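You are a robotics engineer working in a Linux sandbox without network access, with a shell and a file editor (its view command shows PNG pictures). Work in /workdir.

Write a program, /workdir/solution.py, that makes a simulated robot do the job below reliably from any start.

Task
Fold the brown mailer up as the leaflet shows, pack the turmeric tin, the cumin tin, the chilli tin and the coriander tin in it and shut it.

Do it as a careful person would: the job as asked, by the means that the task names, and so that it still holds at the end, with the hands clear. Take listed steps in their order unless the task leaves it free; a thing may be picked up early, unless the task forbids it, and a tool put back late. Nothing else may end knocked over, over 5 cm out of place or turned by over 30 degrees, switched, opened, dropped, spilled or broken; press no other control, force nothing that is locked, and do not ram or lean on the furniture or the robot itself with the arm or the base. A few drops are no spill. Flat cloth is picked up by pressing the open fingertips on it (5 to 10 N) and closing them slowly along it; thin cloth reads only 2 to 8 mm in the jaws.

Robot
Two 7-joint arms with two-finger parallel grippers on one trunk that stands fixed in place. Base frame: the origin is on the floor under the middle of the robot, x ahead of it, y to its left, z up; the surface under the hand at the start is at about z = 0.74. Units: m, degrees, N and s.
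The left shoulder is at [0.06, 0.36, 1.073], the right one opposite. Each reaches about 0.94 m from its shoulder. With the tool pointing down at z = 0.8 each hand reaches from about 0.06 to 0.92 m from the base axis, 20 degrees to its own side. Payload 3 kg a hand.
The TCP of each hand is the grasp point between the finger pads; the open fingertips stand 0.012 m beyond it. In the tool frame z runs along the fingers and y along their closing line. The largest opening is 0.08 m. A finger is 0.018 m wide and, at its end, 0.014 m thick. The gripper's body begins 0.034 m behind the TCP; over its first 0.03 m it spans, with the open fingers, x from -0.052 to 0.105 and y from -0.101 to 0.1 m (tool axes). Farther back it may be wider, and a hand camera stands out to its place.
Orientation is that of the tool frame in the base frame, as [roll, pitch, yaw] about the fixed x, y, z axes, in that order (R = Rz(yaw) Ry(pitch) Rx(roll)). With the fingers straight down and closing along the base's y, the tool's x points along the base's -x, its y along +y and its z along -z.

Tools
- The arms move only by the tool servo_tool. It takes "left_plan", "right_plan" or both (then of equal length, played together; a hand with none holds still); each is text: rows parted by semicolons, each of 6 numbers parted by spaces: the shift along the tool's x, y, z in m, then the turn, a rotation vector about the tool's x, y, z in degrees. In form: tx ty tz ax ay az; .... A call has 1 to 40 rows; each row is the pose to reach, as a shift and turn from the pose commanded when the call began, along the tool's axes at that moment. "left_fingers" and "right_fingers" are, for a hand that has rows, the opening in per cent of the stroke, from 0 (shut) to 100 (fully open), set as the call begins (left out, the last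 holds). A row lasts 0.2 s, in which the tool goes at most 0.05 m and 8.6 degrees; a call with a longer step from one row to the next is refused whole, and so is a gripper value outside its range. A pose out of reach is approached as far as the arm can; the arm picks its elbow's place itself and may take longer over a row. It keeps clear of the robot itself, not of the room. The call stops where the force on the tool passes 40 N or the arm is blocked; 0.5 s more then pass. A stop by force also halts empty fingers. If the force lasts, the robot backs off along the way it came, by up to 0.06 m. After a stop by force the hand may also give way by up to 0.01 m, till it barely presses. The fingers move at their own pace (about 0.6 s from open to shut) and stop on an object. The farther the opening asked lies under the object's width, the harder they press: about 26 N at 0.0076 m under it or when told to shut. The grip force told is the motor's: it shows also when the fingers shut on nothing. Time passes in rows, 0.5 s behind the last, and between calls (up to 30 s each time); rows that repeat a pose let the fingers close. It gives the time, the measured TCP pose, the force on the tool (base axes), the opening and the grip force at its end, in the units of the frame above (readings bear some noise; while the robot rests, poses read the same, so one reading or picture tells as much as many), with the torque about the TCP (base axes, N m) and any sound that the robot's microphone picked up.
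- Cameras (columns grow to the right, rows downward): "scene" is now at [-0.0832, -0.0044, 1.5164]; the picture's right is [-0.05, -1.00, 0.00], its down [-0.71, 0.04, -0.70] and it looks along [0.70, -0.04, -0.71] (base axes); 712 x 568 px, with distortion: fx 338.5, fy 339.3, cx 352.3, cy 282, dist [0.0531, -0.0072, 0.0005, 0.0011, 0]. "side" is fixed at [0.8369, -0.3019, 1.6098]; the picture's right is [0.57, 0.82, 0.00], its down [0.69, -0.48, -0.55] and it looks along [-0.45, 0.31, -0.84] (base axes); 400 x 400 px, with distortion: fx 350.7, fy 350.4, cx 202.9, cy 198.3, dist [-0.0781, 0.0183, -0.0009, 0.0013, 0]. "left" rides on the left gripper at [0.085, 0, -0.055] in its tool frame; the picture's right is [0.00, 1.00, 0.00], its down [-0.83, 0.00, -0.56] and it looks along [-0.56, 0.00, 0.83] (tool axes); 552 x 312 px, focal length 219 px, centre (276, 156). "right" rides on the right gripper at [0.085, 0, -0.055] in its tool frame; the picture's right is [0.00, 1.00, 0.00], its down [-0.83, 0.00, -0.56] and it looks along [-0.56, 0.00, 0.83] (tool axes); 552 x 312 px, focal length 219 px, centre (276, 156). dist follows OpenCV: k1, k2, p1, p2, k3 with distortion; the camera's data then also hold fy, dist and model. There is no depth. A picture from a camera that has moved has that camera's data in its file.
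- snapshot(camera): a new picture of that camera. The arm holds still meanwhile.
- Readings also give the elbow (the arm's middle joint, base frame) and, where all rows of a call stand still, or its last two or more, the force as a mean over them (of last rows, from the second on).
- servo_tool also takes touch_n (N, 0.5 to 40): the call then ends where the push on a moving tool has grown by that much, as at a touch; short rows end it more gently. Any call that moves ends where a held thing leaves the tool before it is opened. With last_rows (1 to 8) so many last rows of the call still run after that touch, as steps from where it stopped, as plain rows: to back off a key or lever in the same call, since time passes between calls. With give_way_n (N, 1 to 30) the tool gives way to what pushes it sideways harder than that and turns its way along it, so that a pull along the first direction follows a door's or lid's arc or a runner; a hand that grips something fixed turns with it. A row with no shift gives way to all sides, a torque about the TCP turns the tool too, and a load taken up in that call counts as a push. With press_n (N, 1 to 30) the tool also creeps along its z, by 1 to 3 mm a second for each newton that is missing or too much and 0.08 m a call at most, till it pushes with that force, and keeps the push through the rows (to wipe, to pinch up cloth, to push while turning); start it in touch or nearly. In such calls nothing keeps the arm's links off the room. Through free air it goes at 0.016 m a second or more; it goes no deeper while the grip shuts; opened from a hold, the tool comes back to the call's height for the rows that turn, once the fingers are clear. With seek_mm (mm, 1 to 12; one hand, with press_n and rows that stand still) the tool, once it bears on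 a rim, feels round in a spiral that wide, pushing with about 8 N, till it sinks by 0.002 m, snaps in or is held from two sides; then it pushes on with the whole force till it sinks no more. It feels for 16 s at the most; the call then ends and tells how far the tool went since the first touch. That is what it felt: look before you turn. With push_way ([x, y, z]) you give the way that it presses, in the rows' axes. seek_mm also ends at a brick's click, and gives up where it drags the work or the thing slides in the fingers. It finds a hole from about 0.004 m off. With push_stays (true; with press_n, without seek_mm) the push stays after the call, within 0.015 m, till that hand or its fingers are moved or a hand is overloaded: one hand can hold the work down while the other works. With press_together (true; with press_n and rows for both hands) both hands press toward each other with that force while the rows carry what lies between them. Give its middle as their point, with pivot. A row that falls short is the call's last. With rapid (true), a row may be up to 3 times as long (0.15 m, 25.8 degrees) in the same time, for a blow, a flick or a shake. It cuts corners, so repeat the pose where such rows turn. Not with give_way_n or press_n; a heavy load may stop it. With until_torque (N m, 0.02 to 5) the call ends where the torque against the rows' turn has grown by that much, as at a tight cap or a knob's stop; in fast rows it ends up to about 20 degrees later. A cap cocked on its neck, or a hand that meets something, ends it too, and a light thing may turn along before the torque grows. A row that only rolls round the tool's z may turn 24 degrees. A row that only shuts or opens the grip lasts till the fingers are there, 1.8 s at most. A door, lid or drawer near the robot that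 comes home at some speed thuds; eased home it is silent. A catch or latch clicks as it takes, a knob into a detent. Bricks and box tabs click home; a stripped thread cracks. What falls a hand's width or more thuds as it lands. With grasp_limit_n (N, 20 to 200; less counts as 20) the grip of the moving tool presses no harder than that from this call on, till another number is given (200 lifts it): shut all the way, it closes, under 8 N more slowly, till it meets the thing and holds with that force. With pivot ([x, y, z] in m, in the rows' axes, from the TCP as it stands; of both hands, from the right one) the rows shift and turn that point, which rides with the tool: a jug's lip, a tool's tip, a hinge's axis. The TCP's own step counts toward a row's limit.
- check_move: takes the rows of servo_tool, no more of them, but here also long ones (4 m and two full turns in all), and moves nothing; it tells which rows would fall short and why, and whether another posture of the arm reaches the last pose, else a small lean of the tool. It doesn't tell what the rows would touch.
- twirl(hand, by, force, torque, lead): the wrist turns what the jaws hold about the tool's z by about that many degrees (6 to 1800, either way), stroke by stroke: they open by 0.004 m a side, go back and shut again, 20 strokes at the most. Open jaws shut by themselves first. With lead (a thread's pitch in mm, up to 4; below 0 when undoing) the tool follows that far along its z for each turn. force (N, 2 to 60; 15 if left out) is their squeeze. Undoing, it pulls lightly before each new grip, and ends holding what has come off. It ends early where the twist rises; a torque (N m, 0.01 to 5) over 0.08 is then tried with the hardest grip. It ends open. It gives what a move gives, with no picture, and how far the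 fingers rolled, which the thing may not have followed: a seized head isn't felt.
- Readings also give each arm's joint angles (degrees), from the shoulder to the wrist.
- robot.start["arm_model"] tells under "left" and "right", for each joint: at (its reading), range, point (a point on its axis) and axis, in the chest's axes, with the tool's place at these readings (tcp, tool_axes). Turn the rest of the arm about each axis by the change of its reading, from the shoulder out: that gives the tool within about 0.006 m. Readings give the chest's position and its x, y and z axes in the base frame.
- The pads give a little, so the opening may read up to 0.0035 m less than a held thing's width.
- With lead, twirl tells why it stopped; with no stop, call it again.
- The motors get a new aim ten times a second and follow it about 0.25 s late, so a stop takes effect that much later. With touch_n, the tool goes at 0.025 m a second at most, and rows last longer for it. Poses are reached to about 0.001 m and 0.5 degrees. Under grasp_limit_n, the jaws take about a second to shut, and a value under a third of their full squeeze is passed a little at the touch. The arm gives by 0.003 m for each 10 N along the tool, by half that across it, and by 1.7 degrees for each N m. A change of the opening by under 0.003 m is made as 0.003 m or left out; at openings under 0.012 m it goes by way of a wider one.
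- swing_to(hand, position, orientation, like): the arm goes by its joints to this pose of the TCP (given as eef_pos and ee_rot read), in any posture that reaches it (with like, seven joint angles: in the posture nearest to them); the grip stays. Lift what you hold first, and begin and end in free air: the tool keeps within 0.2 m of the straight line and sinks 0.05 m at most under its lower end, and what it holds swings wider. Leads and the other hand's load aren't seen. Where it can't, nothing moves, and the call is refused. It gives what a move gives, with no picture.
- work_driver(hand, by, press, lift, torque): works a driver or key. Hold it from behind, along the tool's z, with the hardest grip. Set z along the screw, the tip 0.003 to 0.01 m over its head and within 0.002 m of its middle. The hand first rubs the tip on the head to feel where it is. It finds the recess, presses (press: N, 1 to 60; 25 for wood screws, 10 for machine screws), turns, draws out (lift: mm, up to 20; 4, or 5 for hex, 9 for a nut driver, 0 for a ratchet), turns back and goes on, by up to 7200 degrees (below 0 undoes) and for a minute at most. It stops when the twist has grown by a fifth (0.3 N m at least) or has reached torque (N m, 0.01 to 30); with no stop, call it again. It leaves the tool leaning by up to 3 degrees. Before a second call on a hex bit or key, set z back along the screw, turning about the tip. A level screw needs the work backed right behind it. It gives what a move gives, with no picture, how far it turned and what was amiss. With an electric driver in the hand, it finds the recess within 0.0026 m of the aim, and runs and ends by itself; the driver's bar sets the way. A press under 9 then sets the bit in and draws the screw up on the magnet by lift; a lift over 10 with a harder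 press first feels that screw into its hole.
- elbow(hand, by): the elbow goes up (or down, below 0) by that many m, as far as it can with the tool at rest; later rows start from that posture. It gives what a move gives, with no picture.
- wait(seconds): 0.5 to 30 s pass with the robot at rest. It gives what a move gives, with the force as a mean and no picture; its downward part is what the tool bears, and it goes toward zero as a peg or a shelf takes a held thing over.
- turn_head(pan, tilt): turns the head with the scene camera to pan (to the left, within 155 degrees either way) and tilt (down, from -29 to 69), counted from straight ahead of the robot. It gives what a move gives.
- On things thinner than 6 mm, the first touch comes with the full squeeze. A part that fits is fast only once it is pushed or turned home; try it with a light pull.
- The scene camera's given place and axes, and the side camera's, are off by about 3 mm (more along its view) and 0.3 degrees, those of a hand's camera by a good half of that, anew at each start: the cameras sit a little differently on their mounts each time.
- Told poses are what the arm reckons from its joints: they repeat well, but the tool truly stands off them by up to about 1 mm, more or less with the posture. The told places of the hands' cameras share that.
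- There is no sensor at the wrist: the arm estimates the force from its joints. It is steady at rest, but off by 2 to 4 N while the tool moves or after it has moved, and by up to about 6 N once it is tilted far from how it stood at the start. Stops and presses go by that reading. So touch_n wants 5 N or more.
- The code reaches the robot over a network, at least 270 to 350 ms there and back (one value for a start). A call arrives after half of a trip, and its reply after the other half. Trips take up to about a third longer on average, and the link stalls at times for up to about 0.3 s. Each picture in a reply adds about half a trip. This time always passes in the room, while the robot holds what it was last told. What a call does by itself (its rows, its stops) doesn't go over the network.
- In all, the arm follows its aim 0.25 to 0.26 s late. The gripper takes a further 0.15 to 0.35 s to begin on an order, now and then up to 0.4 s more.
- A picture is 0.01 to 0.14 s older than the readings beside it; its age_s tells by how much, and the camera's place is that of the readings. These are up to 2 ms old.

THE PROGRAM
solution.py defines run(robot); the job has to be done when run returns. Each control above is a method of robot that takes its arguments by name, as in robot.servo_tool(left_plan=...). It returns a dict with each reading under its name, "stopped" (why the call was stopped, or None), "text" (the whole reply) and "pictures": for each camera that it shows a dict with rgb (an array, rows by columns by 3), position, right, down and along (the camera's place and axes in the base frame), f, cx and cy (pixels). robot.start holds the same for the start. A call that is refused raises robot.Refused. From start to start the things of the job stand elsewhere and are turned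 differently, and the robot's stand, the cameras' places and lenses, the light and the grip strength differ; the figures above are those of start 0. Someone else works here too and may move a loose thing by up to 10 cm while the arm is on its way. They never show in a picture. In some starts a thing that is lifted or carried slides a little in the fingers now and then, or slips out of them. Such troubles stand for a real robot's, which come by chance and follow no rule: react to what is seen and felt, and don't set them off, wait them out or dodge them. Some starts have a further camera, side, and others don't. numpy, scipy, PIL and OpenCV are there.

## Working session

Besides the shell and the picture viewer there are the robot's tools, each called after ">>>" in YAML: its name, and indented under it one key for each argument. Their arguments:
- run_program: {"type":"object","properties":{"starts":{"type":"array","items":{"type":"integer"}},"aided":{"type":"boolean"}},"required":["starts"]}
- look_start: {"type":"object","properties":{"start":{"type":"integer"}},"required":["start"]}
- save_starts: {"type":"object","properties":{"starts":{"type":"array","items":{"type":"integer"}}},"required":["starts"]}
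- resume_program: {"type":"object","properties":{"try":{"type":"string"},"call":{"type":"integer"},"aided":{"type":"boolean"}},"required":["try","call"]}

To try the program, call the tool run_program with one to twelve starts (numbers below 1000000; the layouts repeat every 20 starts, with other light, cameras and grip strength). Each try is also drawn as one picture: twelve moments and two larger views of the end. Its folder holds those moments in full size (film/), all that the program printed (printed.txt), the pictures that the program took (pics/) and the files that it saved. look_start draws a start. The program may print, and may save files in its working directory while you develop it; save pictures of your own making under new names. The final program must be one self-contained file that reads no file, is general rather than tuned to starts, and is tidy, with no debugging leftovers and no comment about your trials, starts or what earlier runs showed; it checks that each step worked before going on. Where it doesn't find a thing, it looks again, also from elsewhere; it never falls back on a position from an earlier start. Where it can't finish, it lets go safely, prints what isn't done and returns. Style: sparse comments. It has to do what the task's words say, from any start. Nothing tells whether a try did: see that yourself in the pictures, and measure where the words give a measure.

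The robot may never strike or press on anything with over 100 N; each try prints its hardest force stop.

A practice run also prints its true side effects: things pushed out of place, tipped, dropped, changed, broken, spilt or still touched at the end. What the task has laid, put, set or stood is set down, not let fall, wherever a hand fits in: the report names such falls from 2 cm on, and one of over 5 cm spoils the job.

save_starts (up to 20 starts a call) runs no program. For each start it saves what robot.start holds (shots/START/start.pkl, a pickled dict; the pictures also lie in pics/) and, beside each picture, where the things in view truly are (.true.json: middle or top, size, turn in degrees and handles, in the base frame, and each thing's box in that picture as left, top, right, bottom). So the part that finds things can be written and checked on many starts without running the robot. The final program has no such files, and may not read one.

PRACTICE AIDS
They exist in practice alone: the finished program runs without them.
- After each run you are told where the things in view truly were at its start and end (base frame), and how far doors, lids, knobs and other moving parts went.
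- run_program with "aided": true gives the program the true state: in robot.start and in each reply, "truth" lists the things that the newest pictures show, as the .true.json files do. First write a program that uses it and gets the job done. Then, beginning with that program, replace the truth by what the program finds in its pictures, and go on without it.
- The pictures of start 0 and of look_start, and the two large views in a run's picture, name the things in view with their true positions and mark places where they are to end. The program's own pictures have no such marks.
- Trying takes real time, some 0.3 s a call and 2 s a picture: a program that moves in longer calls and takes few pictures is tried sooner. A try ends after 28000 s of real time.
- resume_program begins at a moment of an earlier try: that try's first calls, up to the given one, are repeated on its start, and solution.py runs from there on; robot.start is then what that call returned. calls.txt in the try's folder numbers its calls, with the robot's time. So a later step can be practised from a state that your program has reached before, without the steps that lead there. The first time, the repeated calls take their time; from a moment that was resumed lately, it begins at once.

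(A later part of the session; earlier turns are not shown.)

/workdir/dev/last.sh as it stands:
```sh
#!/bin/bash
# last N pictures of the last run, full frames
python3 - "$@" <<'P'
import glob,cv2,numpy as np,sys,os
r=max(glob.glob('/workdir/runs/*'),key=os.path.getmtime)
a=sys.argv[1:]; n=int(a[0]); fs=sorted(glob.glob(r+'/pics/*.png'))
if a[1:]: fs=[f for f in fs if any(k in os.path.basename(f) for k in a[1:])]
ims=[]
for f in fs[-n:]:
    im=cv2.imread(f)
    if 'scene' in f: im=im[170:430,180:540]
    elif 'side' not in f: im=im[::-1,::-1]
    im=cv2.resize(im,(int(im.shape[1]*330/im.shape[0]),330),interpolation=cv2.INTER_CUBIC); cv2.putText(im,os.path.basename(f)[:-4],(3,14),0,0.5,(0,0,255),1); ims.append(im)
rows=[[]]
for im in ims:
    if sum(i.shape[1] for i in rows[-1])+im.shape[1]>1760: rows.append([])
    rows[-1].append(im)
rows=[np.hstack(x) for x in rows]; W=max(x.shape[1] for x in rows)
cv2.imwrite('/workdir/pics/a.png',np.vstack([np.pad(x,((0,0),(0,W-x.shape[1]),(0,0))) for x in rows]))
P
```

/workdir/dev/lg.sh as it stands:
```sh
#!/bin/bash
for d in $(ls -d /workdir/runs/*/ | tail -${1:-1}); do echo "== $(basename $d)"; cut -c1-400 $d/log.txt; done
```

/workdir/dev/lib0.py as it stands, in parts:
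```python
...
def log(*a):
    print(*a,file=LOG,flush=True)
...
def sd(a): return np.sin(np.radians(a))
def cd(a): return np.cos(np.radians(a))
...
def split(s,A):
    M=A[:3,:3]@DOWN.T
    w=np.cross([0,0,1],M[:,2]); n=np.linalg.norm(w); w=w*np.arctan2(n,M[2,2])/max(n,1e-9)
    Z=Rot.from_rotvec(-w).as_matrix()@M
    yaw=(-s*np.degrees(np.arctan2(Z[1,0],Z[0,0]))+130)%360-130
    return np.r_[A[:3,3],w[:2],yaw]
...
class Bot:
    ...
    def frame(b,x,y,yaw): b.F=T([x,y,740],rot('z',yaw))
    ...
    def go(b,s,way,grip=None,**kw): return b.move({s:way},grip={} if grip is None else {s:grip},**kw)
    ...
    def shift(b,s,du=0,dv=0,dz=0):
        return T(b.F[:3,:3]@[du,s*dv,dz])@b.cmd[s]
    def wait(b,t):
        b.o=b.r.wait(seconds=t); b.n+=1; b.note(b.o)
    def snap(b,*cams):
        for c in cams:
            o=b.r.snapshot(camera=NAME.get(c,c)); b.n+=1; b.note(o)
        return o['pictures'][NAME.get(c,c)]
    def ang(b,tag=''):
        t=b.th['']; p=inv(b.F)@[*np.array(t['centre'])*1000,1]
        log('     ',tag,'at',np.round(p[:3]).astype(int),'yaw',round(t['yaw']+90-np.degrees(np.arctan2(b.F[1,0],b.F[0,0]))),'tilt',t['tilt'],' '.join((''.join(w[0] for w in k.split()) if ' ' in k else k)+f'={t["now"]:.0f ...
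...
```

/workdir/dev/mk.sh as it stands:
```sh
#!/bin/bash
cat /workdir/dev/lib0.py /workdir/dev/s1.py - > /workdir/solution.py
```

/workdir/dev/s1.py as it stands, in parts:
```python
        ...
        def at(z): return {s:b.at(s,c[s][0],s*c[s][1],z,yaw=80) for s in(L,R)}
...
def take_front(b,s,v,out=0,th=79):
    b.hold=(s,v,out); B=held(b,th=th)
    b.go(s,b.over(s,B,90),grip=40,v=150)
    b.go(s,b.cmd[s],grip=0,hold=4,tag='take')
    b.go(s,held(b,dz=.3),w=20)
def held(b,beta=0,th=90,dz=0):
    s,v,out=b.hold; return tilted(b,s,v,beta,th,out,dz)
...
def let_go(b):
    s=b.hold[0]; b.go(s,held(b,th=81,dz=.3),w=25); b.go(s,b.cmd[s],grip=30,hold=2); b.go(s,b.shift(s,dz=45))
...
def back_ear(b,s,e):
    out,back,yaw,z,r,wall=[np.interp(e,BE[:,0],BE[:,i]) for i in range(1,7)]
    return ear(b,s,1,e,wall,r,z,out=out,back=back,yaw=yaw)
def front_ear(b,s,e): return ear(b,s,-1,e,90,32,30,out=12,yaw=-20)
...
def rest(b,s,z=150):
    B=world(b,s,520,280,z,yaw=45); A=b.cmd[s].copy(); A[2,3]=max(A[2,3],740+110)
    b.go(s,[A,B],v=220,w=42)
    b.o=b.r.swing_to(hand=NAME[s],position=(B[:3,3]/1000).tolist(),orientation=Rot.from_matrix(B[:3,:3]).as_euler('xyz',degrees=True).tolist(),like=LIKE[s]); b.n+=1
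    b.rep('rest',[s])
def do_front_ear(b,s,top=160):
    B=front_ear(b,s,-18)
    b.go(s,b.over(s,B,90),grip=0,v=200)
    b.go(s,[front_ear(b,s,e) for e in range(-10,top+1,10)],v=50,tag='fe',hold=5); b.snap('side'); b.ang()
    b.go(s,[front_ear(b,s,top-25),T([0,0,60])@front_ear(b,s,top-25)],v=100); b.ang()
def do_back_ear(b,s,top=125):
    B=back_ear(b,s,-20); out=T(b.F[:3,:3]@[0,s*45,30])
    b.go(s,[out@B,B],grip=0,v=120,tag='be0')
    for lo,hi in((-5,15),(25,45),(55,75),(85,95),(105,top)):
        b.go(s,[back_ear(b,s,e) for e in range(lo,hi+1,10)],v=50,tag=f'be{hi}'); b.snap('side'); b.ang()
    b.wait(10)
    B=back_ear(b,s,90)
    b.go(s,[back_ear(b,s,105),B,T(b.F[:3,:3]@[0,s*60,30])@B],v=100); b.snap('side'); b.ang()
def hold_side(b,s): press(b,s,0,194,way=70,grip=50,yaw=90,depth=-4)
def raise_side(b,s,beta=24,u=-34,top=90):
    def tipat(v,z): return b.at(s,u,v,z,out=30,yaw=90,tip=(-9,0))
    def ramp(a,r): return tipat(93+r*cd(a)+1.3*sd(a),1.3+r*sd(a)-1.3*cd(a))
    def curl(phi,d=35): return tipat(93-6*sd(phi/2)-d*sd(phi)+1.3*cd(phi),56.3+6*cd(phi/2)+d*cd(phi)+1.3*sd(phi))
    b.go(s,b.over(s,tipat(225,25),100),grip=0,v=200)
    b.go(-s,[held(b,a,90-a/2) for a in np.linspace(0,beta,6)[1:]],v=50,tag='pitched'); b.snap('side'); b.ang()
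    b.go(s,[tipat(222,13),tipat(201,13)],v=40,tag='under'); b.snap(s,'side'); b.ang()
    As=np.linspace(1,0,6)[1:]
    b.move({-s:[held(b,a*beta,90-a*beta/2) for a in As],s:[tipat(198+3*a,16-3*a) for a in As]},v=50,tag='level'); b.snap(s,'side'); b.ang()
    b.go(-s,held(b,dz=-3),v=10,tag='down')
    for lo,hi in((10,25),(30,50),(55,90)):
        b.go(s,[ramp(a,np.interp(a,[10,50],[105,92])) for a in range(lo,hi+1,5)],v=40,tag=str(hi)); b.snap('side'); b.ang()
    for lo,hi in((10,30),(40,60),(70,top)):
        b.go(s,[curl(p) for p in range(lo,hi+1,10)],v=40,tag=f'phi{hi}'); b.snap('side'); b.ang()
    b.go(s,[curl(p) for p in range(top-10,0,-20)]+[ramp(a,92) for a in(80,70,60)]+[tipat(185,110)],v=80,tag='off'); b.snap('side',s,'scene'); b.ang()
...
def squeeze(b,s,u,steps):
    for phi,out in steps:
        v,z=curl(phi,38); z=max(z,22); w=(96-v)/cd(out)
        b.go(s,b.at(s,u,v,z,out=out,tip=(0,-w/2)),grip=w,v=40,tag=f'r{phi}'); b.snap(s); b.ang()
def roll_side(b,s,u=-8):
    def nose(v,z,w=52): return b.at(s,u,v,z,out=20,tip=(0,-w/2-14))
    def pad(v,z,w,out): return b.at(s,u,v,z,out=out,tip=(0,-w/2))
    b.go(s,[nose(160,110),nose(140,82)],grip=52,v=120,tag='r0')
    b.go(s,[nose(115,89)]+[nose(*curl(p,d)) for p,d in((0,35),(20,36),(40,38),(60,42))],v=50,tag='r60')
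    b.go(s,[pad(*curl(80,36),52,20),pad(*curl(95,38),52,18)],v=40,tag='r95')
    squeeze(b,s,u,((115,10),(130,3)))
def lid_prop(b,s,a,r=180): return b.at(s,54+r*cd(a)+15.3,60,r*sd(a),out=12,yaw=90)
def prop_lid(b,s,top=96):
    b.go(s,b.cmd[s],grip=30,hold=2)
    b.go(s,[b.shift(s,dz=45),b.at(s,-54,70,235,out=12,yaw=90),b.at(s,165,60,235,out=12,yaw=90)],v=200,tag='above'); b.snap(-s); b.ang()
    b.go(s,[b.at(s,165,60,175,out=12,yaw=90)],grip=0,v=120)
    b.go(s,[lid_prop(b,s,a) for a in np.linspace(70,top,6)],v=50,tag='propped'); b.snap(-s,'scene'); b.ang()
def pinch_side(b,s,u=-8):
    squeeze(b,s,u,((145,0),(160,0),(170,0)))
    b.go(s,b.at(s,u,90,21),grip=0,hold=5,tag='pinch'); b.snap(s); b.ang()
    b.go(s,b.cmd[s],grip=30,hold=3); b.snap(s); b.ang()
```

>>> resume_program:
  try: "031_start8"
  call: 165
  aided: true

```text
start 8: the program ran to its end; ended at 436 s after 24 calls; force stops 0; side effects: kit right side is still touched; kit right inner is still touched; kit flap is still touched; picture: runs/038_start8/film.png
truly, at the start (base frame, m): brown mailer middle [0.36, -0.059, 0.741], turned -74.0 degrees; turmeric tin middle [0.498, 0.28, 0.753], turned 157.0 degrees; brown mailer inside top [0.363, -0.058, 0.743], turned -74.0 degrees; cumin tin middle [0.472, 0.191, 0.753], turned 104.0 degrees; chilli tin middle [0.506, -0.215, 0.753], turned -12.0 degrees; coriander tin middle [0.645, -0.335, 0.753], turned -128.0 degrees; brown mailer left lid wing middle [0.488, 0.083, 0.741], turned to 0.0 degrees (shut 90.0, open 0.0); brown mailer left back ear middle [0.406, 0.072, 0.741], turned to 0.0 degrees (shut 90.0, open 0.0); brown mailer tuck flap middle [0.589, 0.005, 0.741], turned to -0.0 degrees (shut 90.0, open 0.0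); brown mailer right inner wall middle [0.409, -0.235, 0.741], turned to 0.0 degrees (shut 90.0, open 0.0); leaflet middle [0.735, -0.014, 0.887], turned -89.0 degrees; brown mailer lid middle [0.515, -0.016, 0.741], turned to -0.0 degrees (shut 90.0, open 0.0); brown mailer left inner wall middle [0.311, 0.116, 0.741], turned to 0.0 degrees (shut 90.0, open 0.0); brown mailer right wall top middle [0.401, -0.205, 0.741], turned to 0.0 degrees (shut 90.0, open 0.0); brown mailer left wall top middle [0.319, 0.087, 0.741], turned to 0.0 degrees (shut 90.0, open 0.0); brown mailer right back ear middle [0.467, -0.147, 0.741], turned to 0.0 degrees (shut 90.0, open 0.0)
truly, at the end (base frame, m): brown mailer middle [0.496, -0.008, 0.741], turned -86.0 degrees; turmeric tin middle [0.609, 0.29, 0.753], turned -158.0 degrees; brown mailer inside top [0.5, -0.008, 0.743], turned -86.0 degrees; cumin tin middle [0.57, 0.195, 0.753], turned 102.0 degrees; chilli tin middle [0.58, -0.289, 0.753], turned -27.0 degrees; coriander tin middle [0.645, -0.335, 0.753], turned -128.0 degrees; brown mailer right inner wall middle [0.502, -0.085, 0.777], turned to 104.4 degrees (shut 90.0, open 0.0); brown mailer right outer wall middle [0.503, -0.102, 0.769], turned to 88.5 degrees (shut 90.0, open 0.0); brown mailer right front ear middle [0.468, -0.101, 0.771], turned to 89.1 degrees (shut 90.0, open 0.0); brown mailer right wall top middle [0.503, -0.1, 0.799], turned to 48.5 degrees (shut 90.0, open 0.0); brown mailer right back ear middle [0.533, -0.096, 0.767], turned to 89.4 degrees (shut 90.0, open 0.0); brown mailer tuck flap middle [0.534, -0.005, 0.924], turned to 1.8 degrees (shut 90.0, open 0.0); brown mailer left lid wing middle [0.536, 0.097, 0.849], turned to 0.6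 degrees (shut 90.0, open 0.0); brown mailer front wall middle [0.438, -0.012, 0.768], turned to 80.2 degrees (shut 90.0, open 0.0); brown mailer right lid wing middle [0.551, -0.106, 0.849], turned to -0.5 degrees (shut 90.0, open 0.0); brown mailer back wall middle [0.55, -0.004, 0.769], turned to 90.8 degrees (shut 90.0, open 0.0)
truly, parts that move: brown mailer left lid wing turns from 90 (shut) to 0 (open) degrees: 0 at the start, 0 to 0.6 on the way, 0.6 at the end; brown mailer left back ear turns from 90 (shut) to 0 (open) degrees: 0 at the start, -1.2 to 0 on the way, -1.2 at the end; brown mailer tuck flap turns from 90 (shut) to 0 (open) degrees: -0 at the start, -0 to 4.8 on the way, 1.8 at the end; brown mailer right inner wall turns from 90 (shut) to 0 (open) degrees: 0 at the start, 0 to 122.4 on the way, 104.4 at the end; brown mailer lid turns from 90 (shut) to 0 (open) degrees: -0 at the start, -0 to 6.8 on the way, 6.3 at the end; brown mailer left inner wall turns from 90 (shut) to 0 (open) degrees: 0 at the start, 0 to 0.1 on the way, 0.1 at the end; brown mailer right wall top turns from 90 (shut) to 0 (open) degrees: 0 at the start, 0 to 60.9 on the way, 48.5 at the end; brown mailer left wall top turns from 90 (shut) to 0 (open) degrees: 0 at the start, -0.1 to 0 on the way, -0.1 at the end
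```

```bash
cd /workdir; dev/lg.sh; dev/last.sh 6 right
```

```text
== 038_start8
[1] r0 t=402 r F[ 0 -1  1] w51.7  
[2] r60 t=405 r F[ 1 -1  2] w51.7  
[3] r95 t=407 r F[ 0 -2  2] w51.7  
[4] r115 t=408 r F[ 0 -2  4] w43.7  
       at [ 0 -1  1] yaw 0 tilt 0 bw=73 fw=90 rbe=96 rfe=90 riw=54 row=90 rwt=59
[6] r130 t=410 r F[ 0 -2  5] w36.7  
       at [ 0 -1  1] yaw 0 tilt 0 bw=74 fw=90 rbe=93 rfe=90 riw=78 row=90 rwt=52
[9] above t=417 l F[-2  1  0] w29.9  
       at [0 0 1] yaw 0 tilt 0 bw=74 fw=79 lid=3 rbe=89 rfe=89 riw=80 row=88 rwt=52
[12] propped t=423 l F[0 2 1] w0.0  
       at [-4  0  2] yaw 3 tilt 0 bw=90 fw=79 lid=3? rbe=89 rfe=90 riw=78 row=89 rwt=53 tf=5
[15] r145 t=426 r F[ 1 -1  3] w30.4  
       at [-4  0  1] yaw 4 tilt 0 bw=90? fw=79 lid=7 rbe=90 rfe=93 riw=86 row=90 rwt=61 tf=2
[17] r160 t=428 r F[ 0 -1  5] w21.3  
       at [-4  0  2] yaw 4 tilt 0 bw=90? fw=79 lid=6 rbe=89 rfe=89 riw=102 row=89 rwt=58 tf=2
[19] r170 t=430 r F[-1 -1  2] w9.9  
       at [-3 -1  1] yaw 4 tilt 0 bw=90? fw=80 lid=6 rbe=90 rfe=90 riw=118 row=90 rwt=50 tf=2
[21] pinch t=433 r F[1 1 3] w9.4  
       at [-2  0  1] yaw 3 tilt 0 bw=90? fw=80 lid=6 rbe=90 rfe=90 riw=122 row=90 rwt=57 tf=2
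       at [-4 -8  1] yaw 4 tilt 0 bw=91 fw=80 lid=6? rbe=89 rfe=89 riw=104 row=88 rwt=48 tf=2
```

View /workdir/pics/a.png

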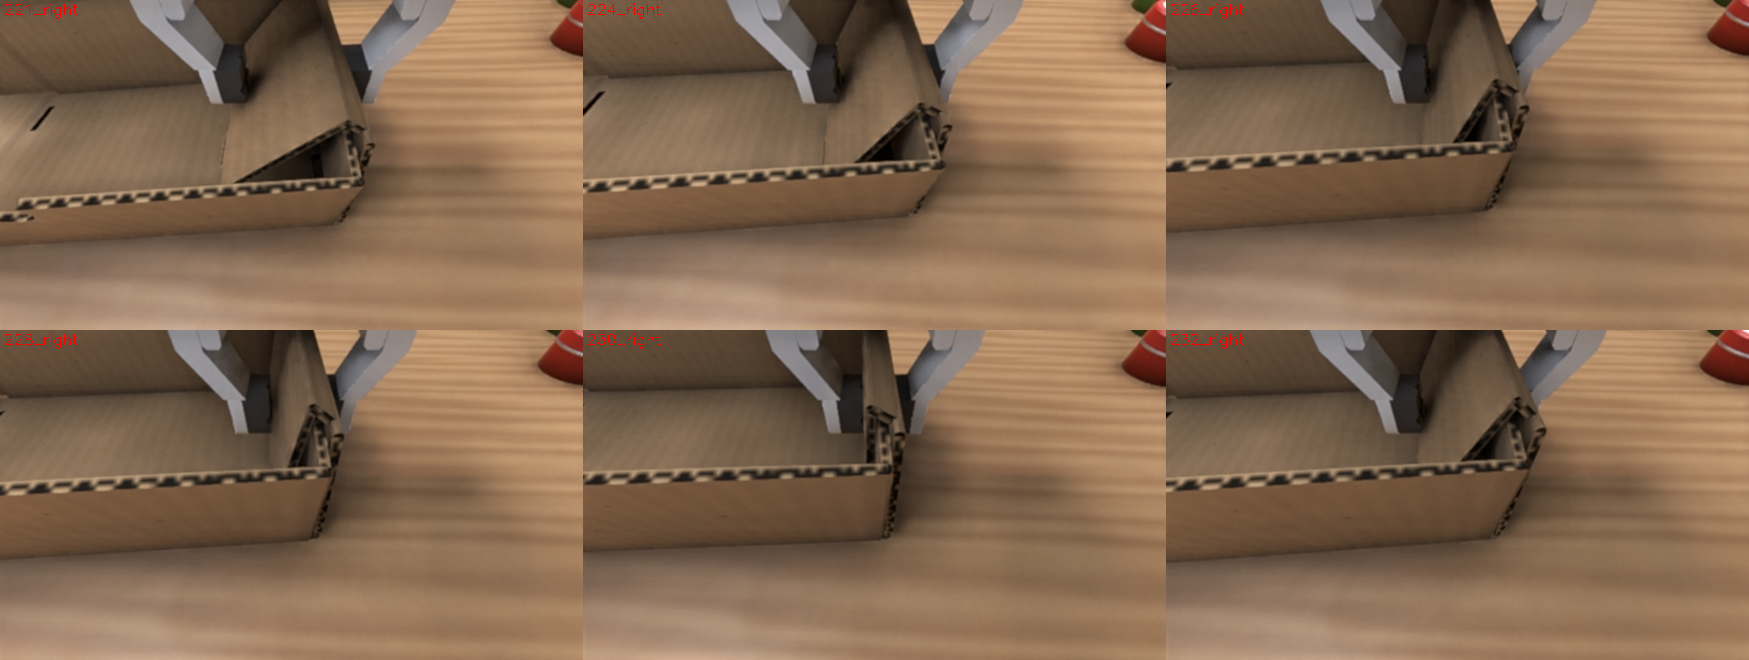

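```bash
cd /workdir; dev/mk.sh <<'E'
def main(b):
    b.frame(498,0,3)
    b.go(L,[b.at(L,100,60,235,out=12,yaw=90),b.at(L,-90,65,235,out=12,yaw=90),b.at(L,-90,65,42,out=12,yaw=90)],v=150,tag='front'); b.snap(R,'scene'); b.ang()
    b.go(L,b.at(L,-54-15.3,65,42,out=12,yaw=90),v=15,tag='pushed'); b.snap(R); b.ang()
    for i in range(5):
        b.go(R,b.shift(R,dz=-2.5),v=5,tag='pull'); b.snap(R); b.ang()
    log(b.o['text'])
    b.go(R,b.shift(R,dz=8),v=20,grip=30,hold=3,tag='open'); b.snap(R); b.ang()
E
tail -5 runs/038_start8/calls.txt
```

```text
185 430.8 s snapshot
186 433.0 s servo_tool
187 433.4 s snapshot
188 435.7 s servo_tool
189 436.1 s snapshot
```

>>> resume_program:
  try: "038_start8"
  call: 187
  aided: true

```text
start 8: the program ran to its end; ended at 455 s after 17 calls; force stops 0; side effects: kit right side is still touched; kit right inner is still touched; picture: runs/039_start8/film.png
truly, at the start (base frame, m): brown mailer middle [0.36, -0.059, 0.741], turned -74.0 degrees; turmeric tin middle [0.498, 0.28, 0.753], turned 157.0 degrees; brown mailer inside top [0.363, -0.058, 0.743], turned -74.0 degrees; cumin tin middle [0.472, 0.191, 0.753], turned 104.0 degrees; chilli tin middle [0.506, -0.215, 0.753], turned -12.0 degrees; coriander tin middle [0.645, -0.335, 0.753], turned -128.0 degrees; brown mailer left lid wing middle [0.488, 0.083, 0.741], turned to 0.0 degrees (shut 90.0, open 0.0); brown mailer left back ear middle [0.406, 0.072, 0.741], turned to 0.0 degrees (shut 90.0, open 0.0); brown mailer tuck flap middle [0.589, 0.005, 0.741], turned to -0.0 degrees (shut 90.0, open 0.0); brown mailer right inner wall middle [0.409, -0.235, 0.741], turned to 0.0 degrees (shut 90.0, open 0.0); leaflet middle [0.735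, -0.014, 0.887], turned -89.0 degrees; brown mailer lid middle [0.515, -0.016, 0.741], turned to -0.0 degrees (shut 90.0, open 0.0); brown mailer left inner wall middle [0.311, 0.116, 0.741], turned to 0.0 degrees (shut 90.0, open 0.0); brown mailer right wall top middle [0.401, -0.205, 0.741], turned to 0.0 degrees (shut 90.0, open 0.0); brown mailer left wall top middle [0.319, 0.087, 0.741], turned to 0.0 degrees (shut 90.0, open 0.0); brown mailer right back ear middle [0.467, -0.147, 0.741], turned to 0.0 degrees (shut 90.0, open 0.0)
truly, at the end (base frame, m): brown mailer middle [0.503, -0.01, 0.742], turned -90.0 degrees; turmeric tin middle [0.609, 0.29, 0.753], turned -158.0 degrees; brown mailer inside top [0.507, -0.01, 0.743], turned -90.0 degrees; cumin tin middle [0.572, 0.195, 0.753], turned 103.0 degrees; chilli tin middle [0.58, -0.289, 0.753], turned -27.0 degrees; coriander tin middle [0.645, -0.335, 0.753], turned -128.0 degrees; brown mailer right inner wall middle [0.503, -0.087, 0.777], turned to 105.2 degrees (shut 90.0, open 0.0); brown mailer right outer wall middle [0.503, -0.104, 0.769], turned to 88.5 degrees (shut 90.0, open 0.0); brown mailer right front ear middle [0.468, -0.1, 0.771], turned to 89.2 degrees (shut 90.0, open 0.0); brown mailer right wall top middle [0.503, -0.102, 0.799], turned to 49.3 degrees (shut 90.0, open 0.0); brown mailer right back ear middle [0.537, -0.1, 0.771], turned to 89.2 degrees (shut 90.0, open 0.0); brown mailer left front ear middle [0.444, 0.103, 0.767], turned to 0.1 degrees (shut 90.0, open 0.0); brown mailer front wall middle [0.444, -0.01, 0.769], turned to 81.0 degrees (shut 90.0, open 0.0); brown mailer left outer wall middle [0.502, 0.111, 0.742], turned to 0.1 degrees (shut 90.0, open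 0.0); brown mailer back wall middle [0.56, -0.01, 0.769], turned to 82.4 degrees (shut 90.0, open 0.0); brown mailer right lid wing middle [0.568, -0.111, 0.849], turned to -0.5 degrees (shut 90.0, open 0.0)
truly, parts that move: brown mailer left lid wing turns from 90 (shut) to 0 (open) degrees: 0 at the start, 0 to 0.6 on the way, 0.6 at the end; brown mailer left back ear turns from 90 (shut) to 0 (open) degrees: 0 at the start, -1.2 to 0 on the way, -1.2 at the end; brown mailer tuck flap turns from 90 (shut) to 0 (open) degrees: -0 at the start, -0 to 4.8 on the way, 2.5 at the end; brown mailer right inner wall turns from 90 (shut) to 0 (open) degrees: 0 at the start, 0 to 122.4 on the way, 105.2 at the end; brown mailer lid turns from 90 (shut) to 0 (open) degrees: -0 at the start, -0 to 6.8 on the way, 6.3 at the end; brown mailer left inner wall turns from 90 (shut) to 0 (open) degrees: 0 at the start, 0 to 0.1 on the way, 0.1 at the end; brown mailer right wall top turns from 90 (shut) to 0 (open) degrees: 0 at the start, 0 to 60.9 on the way, 49.3 at the end; brown mailer left wall top turns from 90 (shut) to 0 (open) degrees: 0 at the start, -0.1 to 0 on the way, -0.1 at the end
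```

```bash
cd /workdir; dev/lg.sh; dev/last.sh 6 right
```

```text
== 039_start8
[1] front t=438 l F[0 1 1] w0.0  
       at [5 0 2] yaw -3 tilt 0 bw=91 fw=81 lid=6? rbe=90 rfe=90 riw=120 row=90 rwt=59 tf=2?
[4] pushed t=441 l F[-1  1 -2] w0.0  
       at [5 0 2] yaw -3 tilt 0 bw=91 fw=81 lid=6? rbe=90 rfe=90 riw=120 row=90 rwt=59 tf=2?
[6] pull t=444 r F[ 0 -3  9] w8.8  
       at [5 0 2] yaw -3 tilt 0 bw=91 fw=81 lid=6? rbe=90 rfe=90 riw=120 row=90 rwt=60 tf=2?
[8] pull t=446 r F[ 0 -3 14] w8.8  
       at [5 0 2] yaw -3 tilt 0 bw=91 fw=81 lid=6? rbe=90 rfe=90 riw=120 row=90 rwt=60 tf=2?
[10] pull t=448 r F[-2 -5 18] w8.8 ERR[0.3 0.3 7.2] 1.2  
       at [5 0 2] yaw -3 tilt 0 bw=91 fw=81 lid=6? rbe=90 rfe=90 riw=120 row=90 rwt=60 tf=2?
[12] pull t=450 r F[-4 -6 26] w8.8 ERR[0.4 0.3 9.7] 1.2  
       at [5 0 1] yaw -3 tilt 0 bw=91 fw=81 lid=6? rbe=90 rfe=90 riw=119 row=90 rwt=60 tf=2?
[14] pull t=452 r F[-5 -7 31] w8.8 ERR[ 0.4  0.4 12.1] 1.3  
       at [5 0 1] yaw -3 tilt 0 bw=91 fw=81 lid=6? rbe=90 rfe=90 riw=119 row=90 rwt=60 tf=2?
time: 451.5
left_eef_pos: [0.4239, 0.064, 0.7931]
left_ee_rot: [179.9, 12.0, 93.0]
left_force: [-0.6, 1.5, -2.2]
left_wrist_torque: [-0.15, -0.24, 0.07]
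left_width: 0.0
left_finger_force: 24.9
left_joint angles: [-6.5, 27.2, 35.2, 144.6, -34.3, 8.3, -28.4]
left_elbow: [0.268, 0.336, 1.3229]
right_eef_pos: [0.493, -0.0895, 0.7736]
right_ee_rot: [179.9, 0.5, 179.8]
right_force: [-4.8, -7.1, 30.9]
right_wrist_torque: [-0.2, 0.28, 0.06]
right_width: 0.0088
right_finger_force: 27.9
right_joint angles: [43.1, 27.8, -9.3, 133.4, 12.8, 19.1, 23.0]
right_elbow: [0.229, -0.2201, 1.314]
right joints allow a turn about the tool's z of: [120.0, -280.0]
chest position: [-0.0008, 0.0, 1.073]
chest axes: [[1.0, 0.0, 0.0006], [0.0, 1.0, 0.0], [-0.0006, 0.0, 1.0]]
head pan, tilt: [0.4, 55.0]
[16] open t=454 r F[-1 -1  2] w30.2  
       at [  4 -10   2] yaw -3 tilt 0 bw=82 fw=81 lid=6? rbe=89 rfe=89 riw=105 row=89 rwt=49 tf=2?
```

View /workdir/pics/a.png

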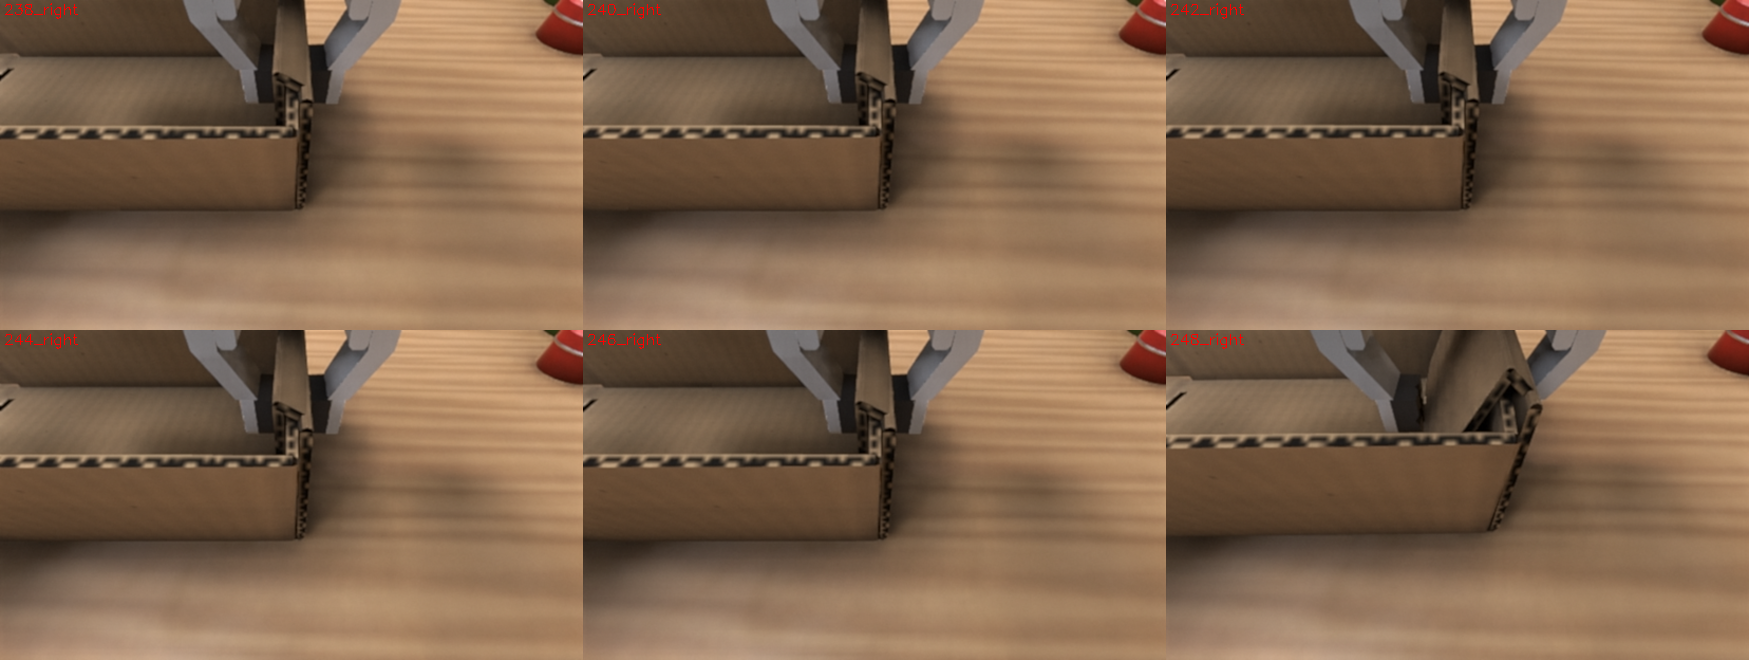

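```bash
cd /workdir
python3 - <<'E'
s=open('dev/s1.py').read()
s=s.replace("[held(b,a,90-a/2) for a in np.linspace(0,beta,6)[1:]]","[held(b,a,90-a/8) for a in np.linspace(0,beta,6)[1:]]").replace("held(b,a*beta,90-a*beta/2)","held(b,a*beta,90-a*beta/8)")
s=s.replace("B=front_ear(b,s,-18)","B=front_ear(b,s,-26)").replace("    B=back_ear(b,s,-20)","    B=back_ear(b,s,-14)")
s=s.replace("squeeze(b,s,u,((115,10),(130,3)))","squeeze(b,s,u,((115,10),))").replace("squeeze(b,s,u,((145,0),(160,0),(170,0)))","squeeze(b,s,u,((130,3),(145,0),(160,0),(170,0)))")
open('dev/s1.py','w').write(s)
E
dev/mk.sh <<'E'
def main(b):
    b.frame(500,-1,0); b.hold=(L,60,12)
    rest(b,R); let_go(b); b.go(L,b.at(L,-54,194,110,yaw=90)); hold_side(b,L)
    def on(a,r=42): return b.at(R,-54-r*cd(a)-1.3*sd(a),30,1.3+r*sd(a)-1.3*cd(a),back=-20,tip=(-9,0))
    b.go(R,[b.at(R,-60,200,130),b.at(R,-85,30,100,back=-20),on(60)],grip=0,v=200)
    b.go(R,[on(a) for a in range(70,141,5)],v=50,tag='140'); b.snap(R); b.ang()
    b.go(R,[on(145),on(151)],v=10,tag='151'); b.snap(R); b.ang()
    b.wait(25); b.ang()
    b.go(R,[on(a) for a in range(140,59,-10)]+[b.at(R,-85,30,100,back=-20),b.at(R,-60,200,130)],v=100); b.snap('scene'); b.ang()
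    b.go(L,b.shift(L,dz=100)); rest(b,R); b.go(L,b.at(L,-54,194,110,yaw=90))
    take_front(b,L,60,12,th=86); b.snap('scene'); b.ang()
    b.go(L,held(b,th=99),w=20,tag='prop')
    do_back_ear(b,R); b.go(L,held(b),w=20); b.go(R,b.shift(R,dv=60,dz=60)); b.snap('scene'); b.ang(); rest(b,R); b.snap('scene'); b.ang()
    do_front_ear(b,R); b.snap('scene'); b.ang()
    raise_side(b,R,beta=22); roll_side(b,R); prop_lid(b,L); pinch_side(b,R)
E
```

```text
(no output)
```

>>> resume_program:
  try: "026_start8"
  call: 115
  aided: true

```text
start 8: the program ran to its end; ended at 511 s after 101 calls; force stops 0; side effects: kit right inner is still touched; kit flap is still touched; picture: runs/040_start8/film.png
truly, at the start (base frame, m): brown mailer middle [0.36, -0.059, 0.741], turned -74.0 degrees; turmeric tin middle [0.498, 0.28, 0.753], turned 157.0 degrees; brown mailer inside top [0.363, -0.058, 0.743], turned -74.0 degrees; cumin tin middle [0.472, 0.191, 0.753], turned 104.0 degrees; chilli tin middle [0.506, -0.215, 0.753], turned -12.0 degrees; coriander tin middle [0.645, -0.335, 0.753], turned -128.0 degrees; brown mailer left lid wing middle [0.488, 0.083, 0.741], turned to 0.0 degrees (shut 90.0, open 0.0); brown mailer left back ear middle [0.406, 0.072, 0.741], turned to 0.0 degrees (shut 90.0, open 0.0); brown mailer tuck flap middle [0.589, 0.005, 0.741], turned to -0.0 degrees (shut 90.0, open 0.0); brown mailer right inner wall middle [0.409, -0.235, 0.741], turned to 0.0 degrees (shut 90.0, open 0.0); leaflet middle [0.735, -0.014, 0.887], turned -89.0 degrees; brown mailer lid middle [0.515, -0.016, 0.741], turned to -0.0 degrees (shut 90.0, open 0.0); brown mailer left inner wall middle [0.311, 0.116, 0.741], turned to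 0.0 degrees (shut 90.0, open 0.0); brown mailer right wall top middle [0.401, -0.205, 0.741], turned to 0.0 degrees (shut 90.0, open 0.0); brown mailer left wall top middle [0.319, 0.087, 0.741], turned to 0.0 degrees (shut 90.0, open 0.0); brown mailer right back ear middle [0.467, -0.147, 0.741], turned to 0.0 degrees (shut 90.0, open 0.0)
truly, at the end (base frame, m): brown mailer middle [0.498, -0.007, 0.741], turned -87.0 degrees; turmeric tin middle [0.609, 0.29, 0.753], turned -158.0 degrees; brown mailer inside top [0.502, -0.007, 0.743], turned -87.0 degrees; cumin tin middle [0.57, 0.195, 0.753], turned 102.0 degrees; chilli tin middle [0.58, -0.289, 0.753], turned -27.0 degrees; coriander tin middle [0.645, -0.335, 0.753], turned -128.0 degrees; brown mailer right inner wall middle [0.502, -0.083, 0.775], turned to 85.2 degrees (shut 90.0, open 0.0); brown mailer right outer wall middle [0.502, -0.102, 0.769], turned to 87.6 degrees (shut 90.0, open 0.0); brown mailer right front ear middle [0.47, -0.099, 0.769], turned to 89.2 degrees (shut 90.0, open 0.0); brown mailer right wall top middle [0.502, -0.099, 0.798], turned to 68.5 degrees (shut 90.0, open 0.0); brown mailer tuck flap middle [0.535, -0.006, 0.924], turned to 1.7 degrees (shut 90.0, open 0.0); brown mailer left lid wing middle [0.54, 0.097, 0.849], turned to 0.6 degrees (shut 90.0, open 0.0); brown mailer right lid wing middle [0.549, -0.107, 0.849], turned to 0.2 degrees (shut 90.0, open 0.0); brown mailer front wall middle [0.443, -0.01, 0.769], turned to 86.6 degrees (shut 90.0, open 0.0); brown mailer back wall middle [0.551, -0.005, 0.769], turned to 91.5 degrees (shut 90.0, open 0.0); brown mailer lid middle [0.544, -0.005, 0.849], turned to 5.4 degrees (shut 90.0, open 0.0)
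truly, parts that move: brown mailer left lid wing turns from 90 (shut) to 0 (open) degrees: 0 at the start, 0 to 0.6 on the way, 0.6 at the end; brown mailer left back ear turns from 90 (shut) to 0 (open) degrees: 0 at the start, -3.6 to 0.8 on the way, -1.2 at the end; brown mailer tuck flap turns from 90 (shut) to 0 (open) degrees: -0 at the start, -0 to 3.7 on the way, 1.7 at the end; brown mailer right inner wall turns from 90 (shut) to 0 (open) degrees: 0 at the start, 0 to 110.4 on the way, 85.2 at the end; brown mailer lid turns from 90 (shut) to 0 (open) degrees: -0 at the start, -0 to 15.8 on the way, 5.4 at the end; brown mailer left inner wall turns from 90 (shut) to 0 (open) degrees: 0 at the start, 0 to 0.1 on the way, 0.1 at the end; brown mailer right wall top turns from 90 (shut) to 0 (open) degrees: 0 at the start, 0 to 94 on the way, 68.5 at the end; brown mailer left wall top turns from 90 (shut) to 0 (open) degrees: 0 at the start, -0.1 to 0.1 on the way, -0.1 at the end
```

```bash
cd /workdir; dev/lg.sh; dev/last.sh 6 right
```

```text
== 040_start8
[2] rest t=316 r F[ 0 -1 -1] w0.0  
[9] press t=330 l F[-4  3 21] w49.9  
[11] 140 t=337 r F[-6  0  3] w0.0  
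       at [ 1 -1  1] yaw 1 tilt 0 bw=78 fw=136 lfe=-2 lid=4? rfe=-2 tf=2?
[13] 151 t=339 r F[-10  -4  12] w0.0  
       at [ 2 -1  1] yaw 1 tilt 0 bw=78 fw=143 lfe=-11 lid=4? rfe=-11 tf=2?
       at [ 2 -1  1] yaw 1 tilt 0 bw=78 fw=145 lfe=-20 lid=4? rfe=-20 tf=2?
       at [ 2 -1  2] yaw 1 tilt 0 bw=78? fw=145? lfe=-8 lid=4? rfe=-8 tf=2?
[20] rest t=377 r F[1 0 0] w0.0  
[23] take t=383 l F[2 1 0] w2.9  
       at [-1 -2  2] yaw 0 tilt 1 bw=77 fw=90 lfe=-8 lid=4 rfe=-8 tf=2?
[26] prop t=386 l F[-1  1  0] w2.9  
[27] be0 t=389 r F[ 2 -1  1] w0.0  
[28] be15 t=391 r F[ 2 -1  0] w0.0  
       at [-2 -3  2] yaw -1 tilt 0 bw=77? fw=99 lfe=-8 lid=4? rbe=12 rfe=-8? tf=2?
[30] be45 t=393 r F[ 2 -3  0] w0.0  
       at [-2 -3  2] yaw -1 tilt 0 bw=77? fw=99 lfe=-8 lid=4? rbe=44 rfe=-8 tf=2?
[32] be75 t=395 r F[ 1 -3  1] w0.0  
       at [-1 -2  2] yaw 0 tilt 0 bw=77? fw=99 lfe=-8 lid=4? rbe=78 rfe=-8 tf=2?
[34] be95 t=397 r F[ 0 -4  1] w0.0  
       at [ 0 -2  2] yaw 0 tilt 0 bw=77? fw=99 lfe=-8 lid=4? rbe=96 rfe=-8 tf=2?
[36] be125 t=399 r F[-1 -2  2] w0.0  
       at [ 0 -2  2] yaw 0 tilt 0 bw=81 fw=99 lfe=-8 lid=4? rbe=129 rfe=-8 tf=2?
       at [ 0 -3  2] yaw 0 tilt 0 bw=78? fw=99 lfe=-8 lid=4? rbe=76 rfe=-8 tf=2?
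       at [-1 -2  2] yaw 0 tilt 0 bw=76 fw=90 lfe=-8 lid=4? rbe=76? rfe=-8? tf=2?
[45] rest t=421 r F[1 1 0] w0.0  
       at [-1 -2  2] yaw 0 tilt 0 bw=76 fw=90 lfe=-8 lid=3 rbe=76? rfe=-8 tf=2?
[48] fe t=430 r F[ 0 -2 -1] w0.0  
       at [-1 -2  2] yaw 0 tilt 0 bw=75 fw=90 lfe=-8 lid=3? rbe=76 rfe=160 tf=2?
       at [-1 -2  2] yaw 0 tilt 0 bw=75? fw=90 lfe=-8 lid=3 rbe=76 rfe=88 tf=2?
       at [-1 -2  2] yaw 0 tilt 0 bw=75? fw=90 lfe=-8 lid=3 rbe=76 rfe=88 tf=2?
[53] pitched t=440 l F[-1  1  0] w2.9  
       at [ 3 -2 22] yaw 0 tilt 22 bw=74 fw=87 lfe=-8 lid=3? rbe=76? rfe=88? tf=2?
[55] under t=442 r F[-1 -6  1] w0.0  
       at [ 4 -1 22] yaw 0 tilt 21 bw=74 fw=88 lfe=-8 lid=3? rbe=76? rfe=88 tf=2?
[58] level t=446 l F[0 3 2] w2.9 r F[-2 -4  0] w0.0  
       at [ 1 -1  2] yaw 1 tilt 0 bw=74 fw=90 lfe=-8 lid=3? rbe=76? rfe=88 riw=6 row=9 rwt=7 tf=2?
[61] down t=448 l F[-1  5 10] w2.9  
[62] 25 t=450 r F[ 0 -5 -2] w0.0  
       at [ 1 -1  2] yaw 1 tilt 0 bw=74? fw=90 lfe=-8 lid=3? rbe=76 rfe=88 riw=11 row=20 rwt=12 tf=2?
[64] 50 t=454 r F[-1 -3  0] w0.0  
       at [ 0 -2  2] yaw 0 tilt 0 bw=74? fw=90 lfe=-8 lid=3? rbe=76 rfe=88 riw=8 row=45 rwt=9 tf=2?
[66] 90 t=458 r F[ 0 -4  0] w0.0  
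       at [ 0 -2  2] yaw 0 tilt 0 bw=74? fw=90 lfe=-8 lid=3? rbe=88 rfe=89 riw=6 row=87 rwt=7 tf=2?
[68] phi30 t=460 r F[ 0 -5  2] w0.0  
       at [ 0 -2  2] yaw 0 tilt 0 bw=74? fw=90 lfe=-8 lid=3? rbe=91 rfe=90 riw=13 row=90 rwt=18 tf=2?
[70] phi60 t=462 r F[ 1 -4  4] w0.0  
       at [ 0 -2  2] yaw 0 tilt 0 bw=74? fw=90 lfe=-8 lid=3? rbe=94 rfe=90 riw=13 row=90 rwt=45 tf=2?
[72] phi90 t=465 r F[ 1 -1  8] w0.0  
       at [ 0 -2  1] yaw 0 tilt 0 bw=74 fw=90 lfe=-8 lid=3? rbe=98 rfe=90 riw=44 row=90 rwt=62 tf=2?
[74] off t=469 r F[0 0 0] w0.0  
       at [ 0 -2  2] yaw 0 tilt 0 bw=74 fw=90 lfe=-8 lid=3? rbe=98? rfe=90? riw=20 row=50 rwt=31 tf=2?
[78] r0 t=475 r F[ 0 -1  0] w51.7  
[79] r60 t=478 r F[ 0 -3  1] w51.7  
[80] r95 t=480 r F[ 0 -2  3] w51.7  
[81] r115 t=482 r F[-1 -4  6] w44.2  
       at [ 0 -3  1] yaw 0 tilt 0 bw=74 fw=90 lfe=-8 lid=3? rbe=98 rfe=91 riw=51 row=90 rwt=60 tf=2?
[84] above t=488 l F[-1  2 -1] w29.9  
       at [ 0 -1  1] yaw 0 tilt 0 bw=74 fw=87 lfe=-8? lid=3 rbe=94 rfe=89 riw=56 row=89 rwt=59
[87] propped t=495 l F[1 1 2] w0.0  
       at [-3 -1  1] yaw 3 tilt 0 bw=90 fw=87 lfe=-8? lid=6 rbe=90? rfe=90 riw=54 row=90 rwt=60 tf=4
[90] r130 t=498 r F[ 1 -1  3] w38.2  
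       at [-3  0  1] yaw 3 tilt 0 bw=91 fw=87 lfe=-8? lid=6 rbe=90? rfe=89 riw=58 row=89 rwt=72 tf=2
[92] r145 t=500 r F[ 1 -1  2] w31.5  
       at [-3  0  1] yaw 4 tilt 0 bw=91 fw=87 lfe=-8? lid=6 rbe=90? rfe=90 riw=60 row=90 rwt=85 tf=2
[94] r160 t=502 r F[1 0 3] w21.8  
       at [-3  1  1] yaw 3 tilt 0 bw=91 fw=87 lfe=-8? lid=5 rbe=90? rfe=89 riw=67 row=89 rwt=94 tf=2
[96] r170 t=504 r F[0 1 3] w19.0  
       at [-3  0  1] yaw 3 tilt 0 bw=91 fw=87 lfe=-8? lid=5 rbe=90? rfe=89 riw=80 row=89 rwt=85 tf=2
[98] pinch t=507 r F[0 1 7] w9.4  
       at [0 1 1] yaw 1 tilt 0 bw=92 fw=87 lfe=-8? lid=6 rbe=90? rfe=90 riw=110 row=90 rwt=70 tf=2
       at [-2 -6  1] yaw 3 tilt 0 bw=92 fw=87 lfe=-8? lid=5 rbe=90? rfe=89 riw=85 row=88 rwt=68 tf=2
```

View /workdir/pics/a.png

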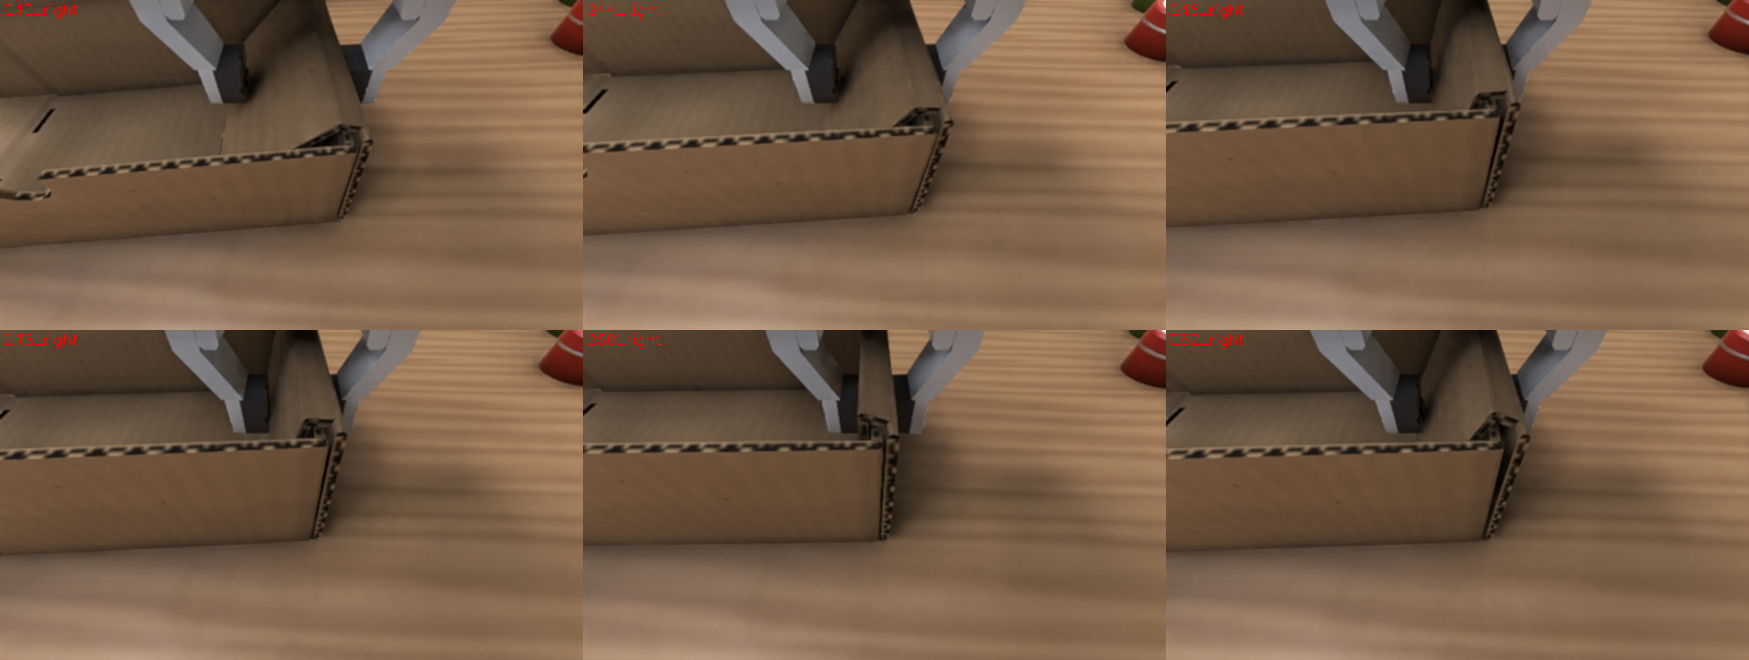

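```bash
cd /workdir; dev/mk.sh <<'E'
def main(b):
    b.frame(500,0,0)
    for i in range(4):
        b.go(R,b.shift(R,dz=-2),v=5,tag='pull'); b.snap(R); b.ang()
        log([l for l in b.o['text'].split('\n') if not l.startswith(('time','left_','right','chest','head'))])
    b.go(R,b.shift(R,dz=7),v=20)
    for w in (12.5,16,20,30):
        b.go(R,b.cmd[R],grip=w,hold=3,tag='open'); b.snap(R); b.ang()
        log([l for l in b.o['text'].split('\n') if not l.startswith(('time','left_','right','chest','head'))])
E
tail -5 runs/040_start8/calls.txt
```

```text
212 504.6 s snapshot
213 506.8 s servo_tool
214 507.2 s snapshot
215 509.9 s servo_tool
216 510.2 s snapshot
```

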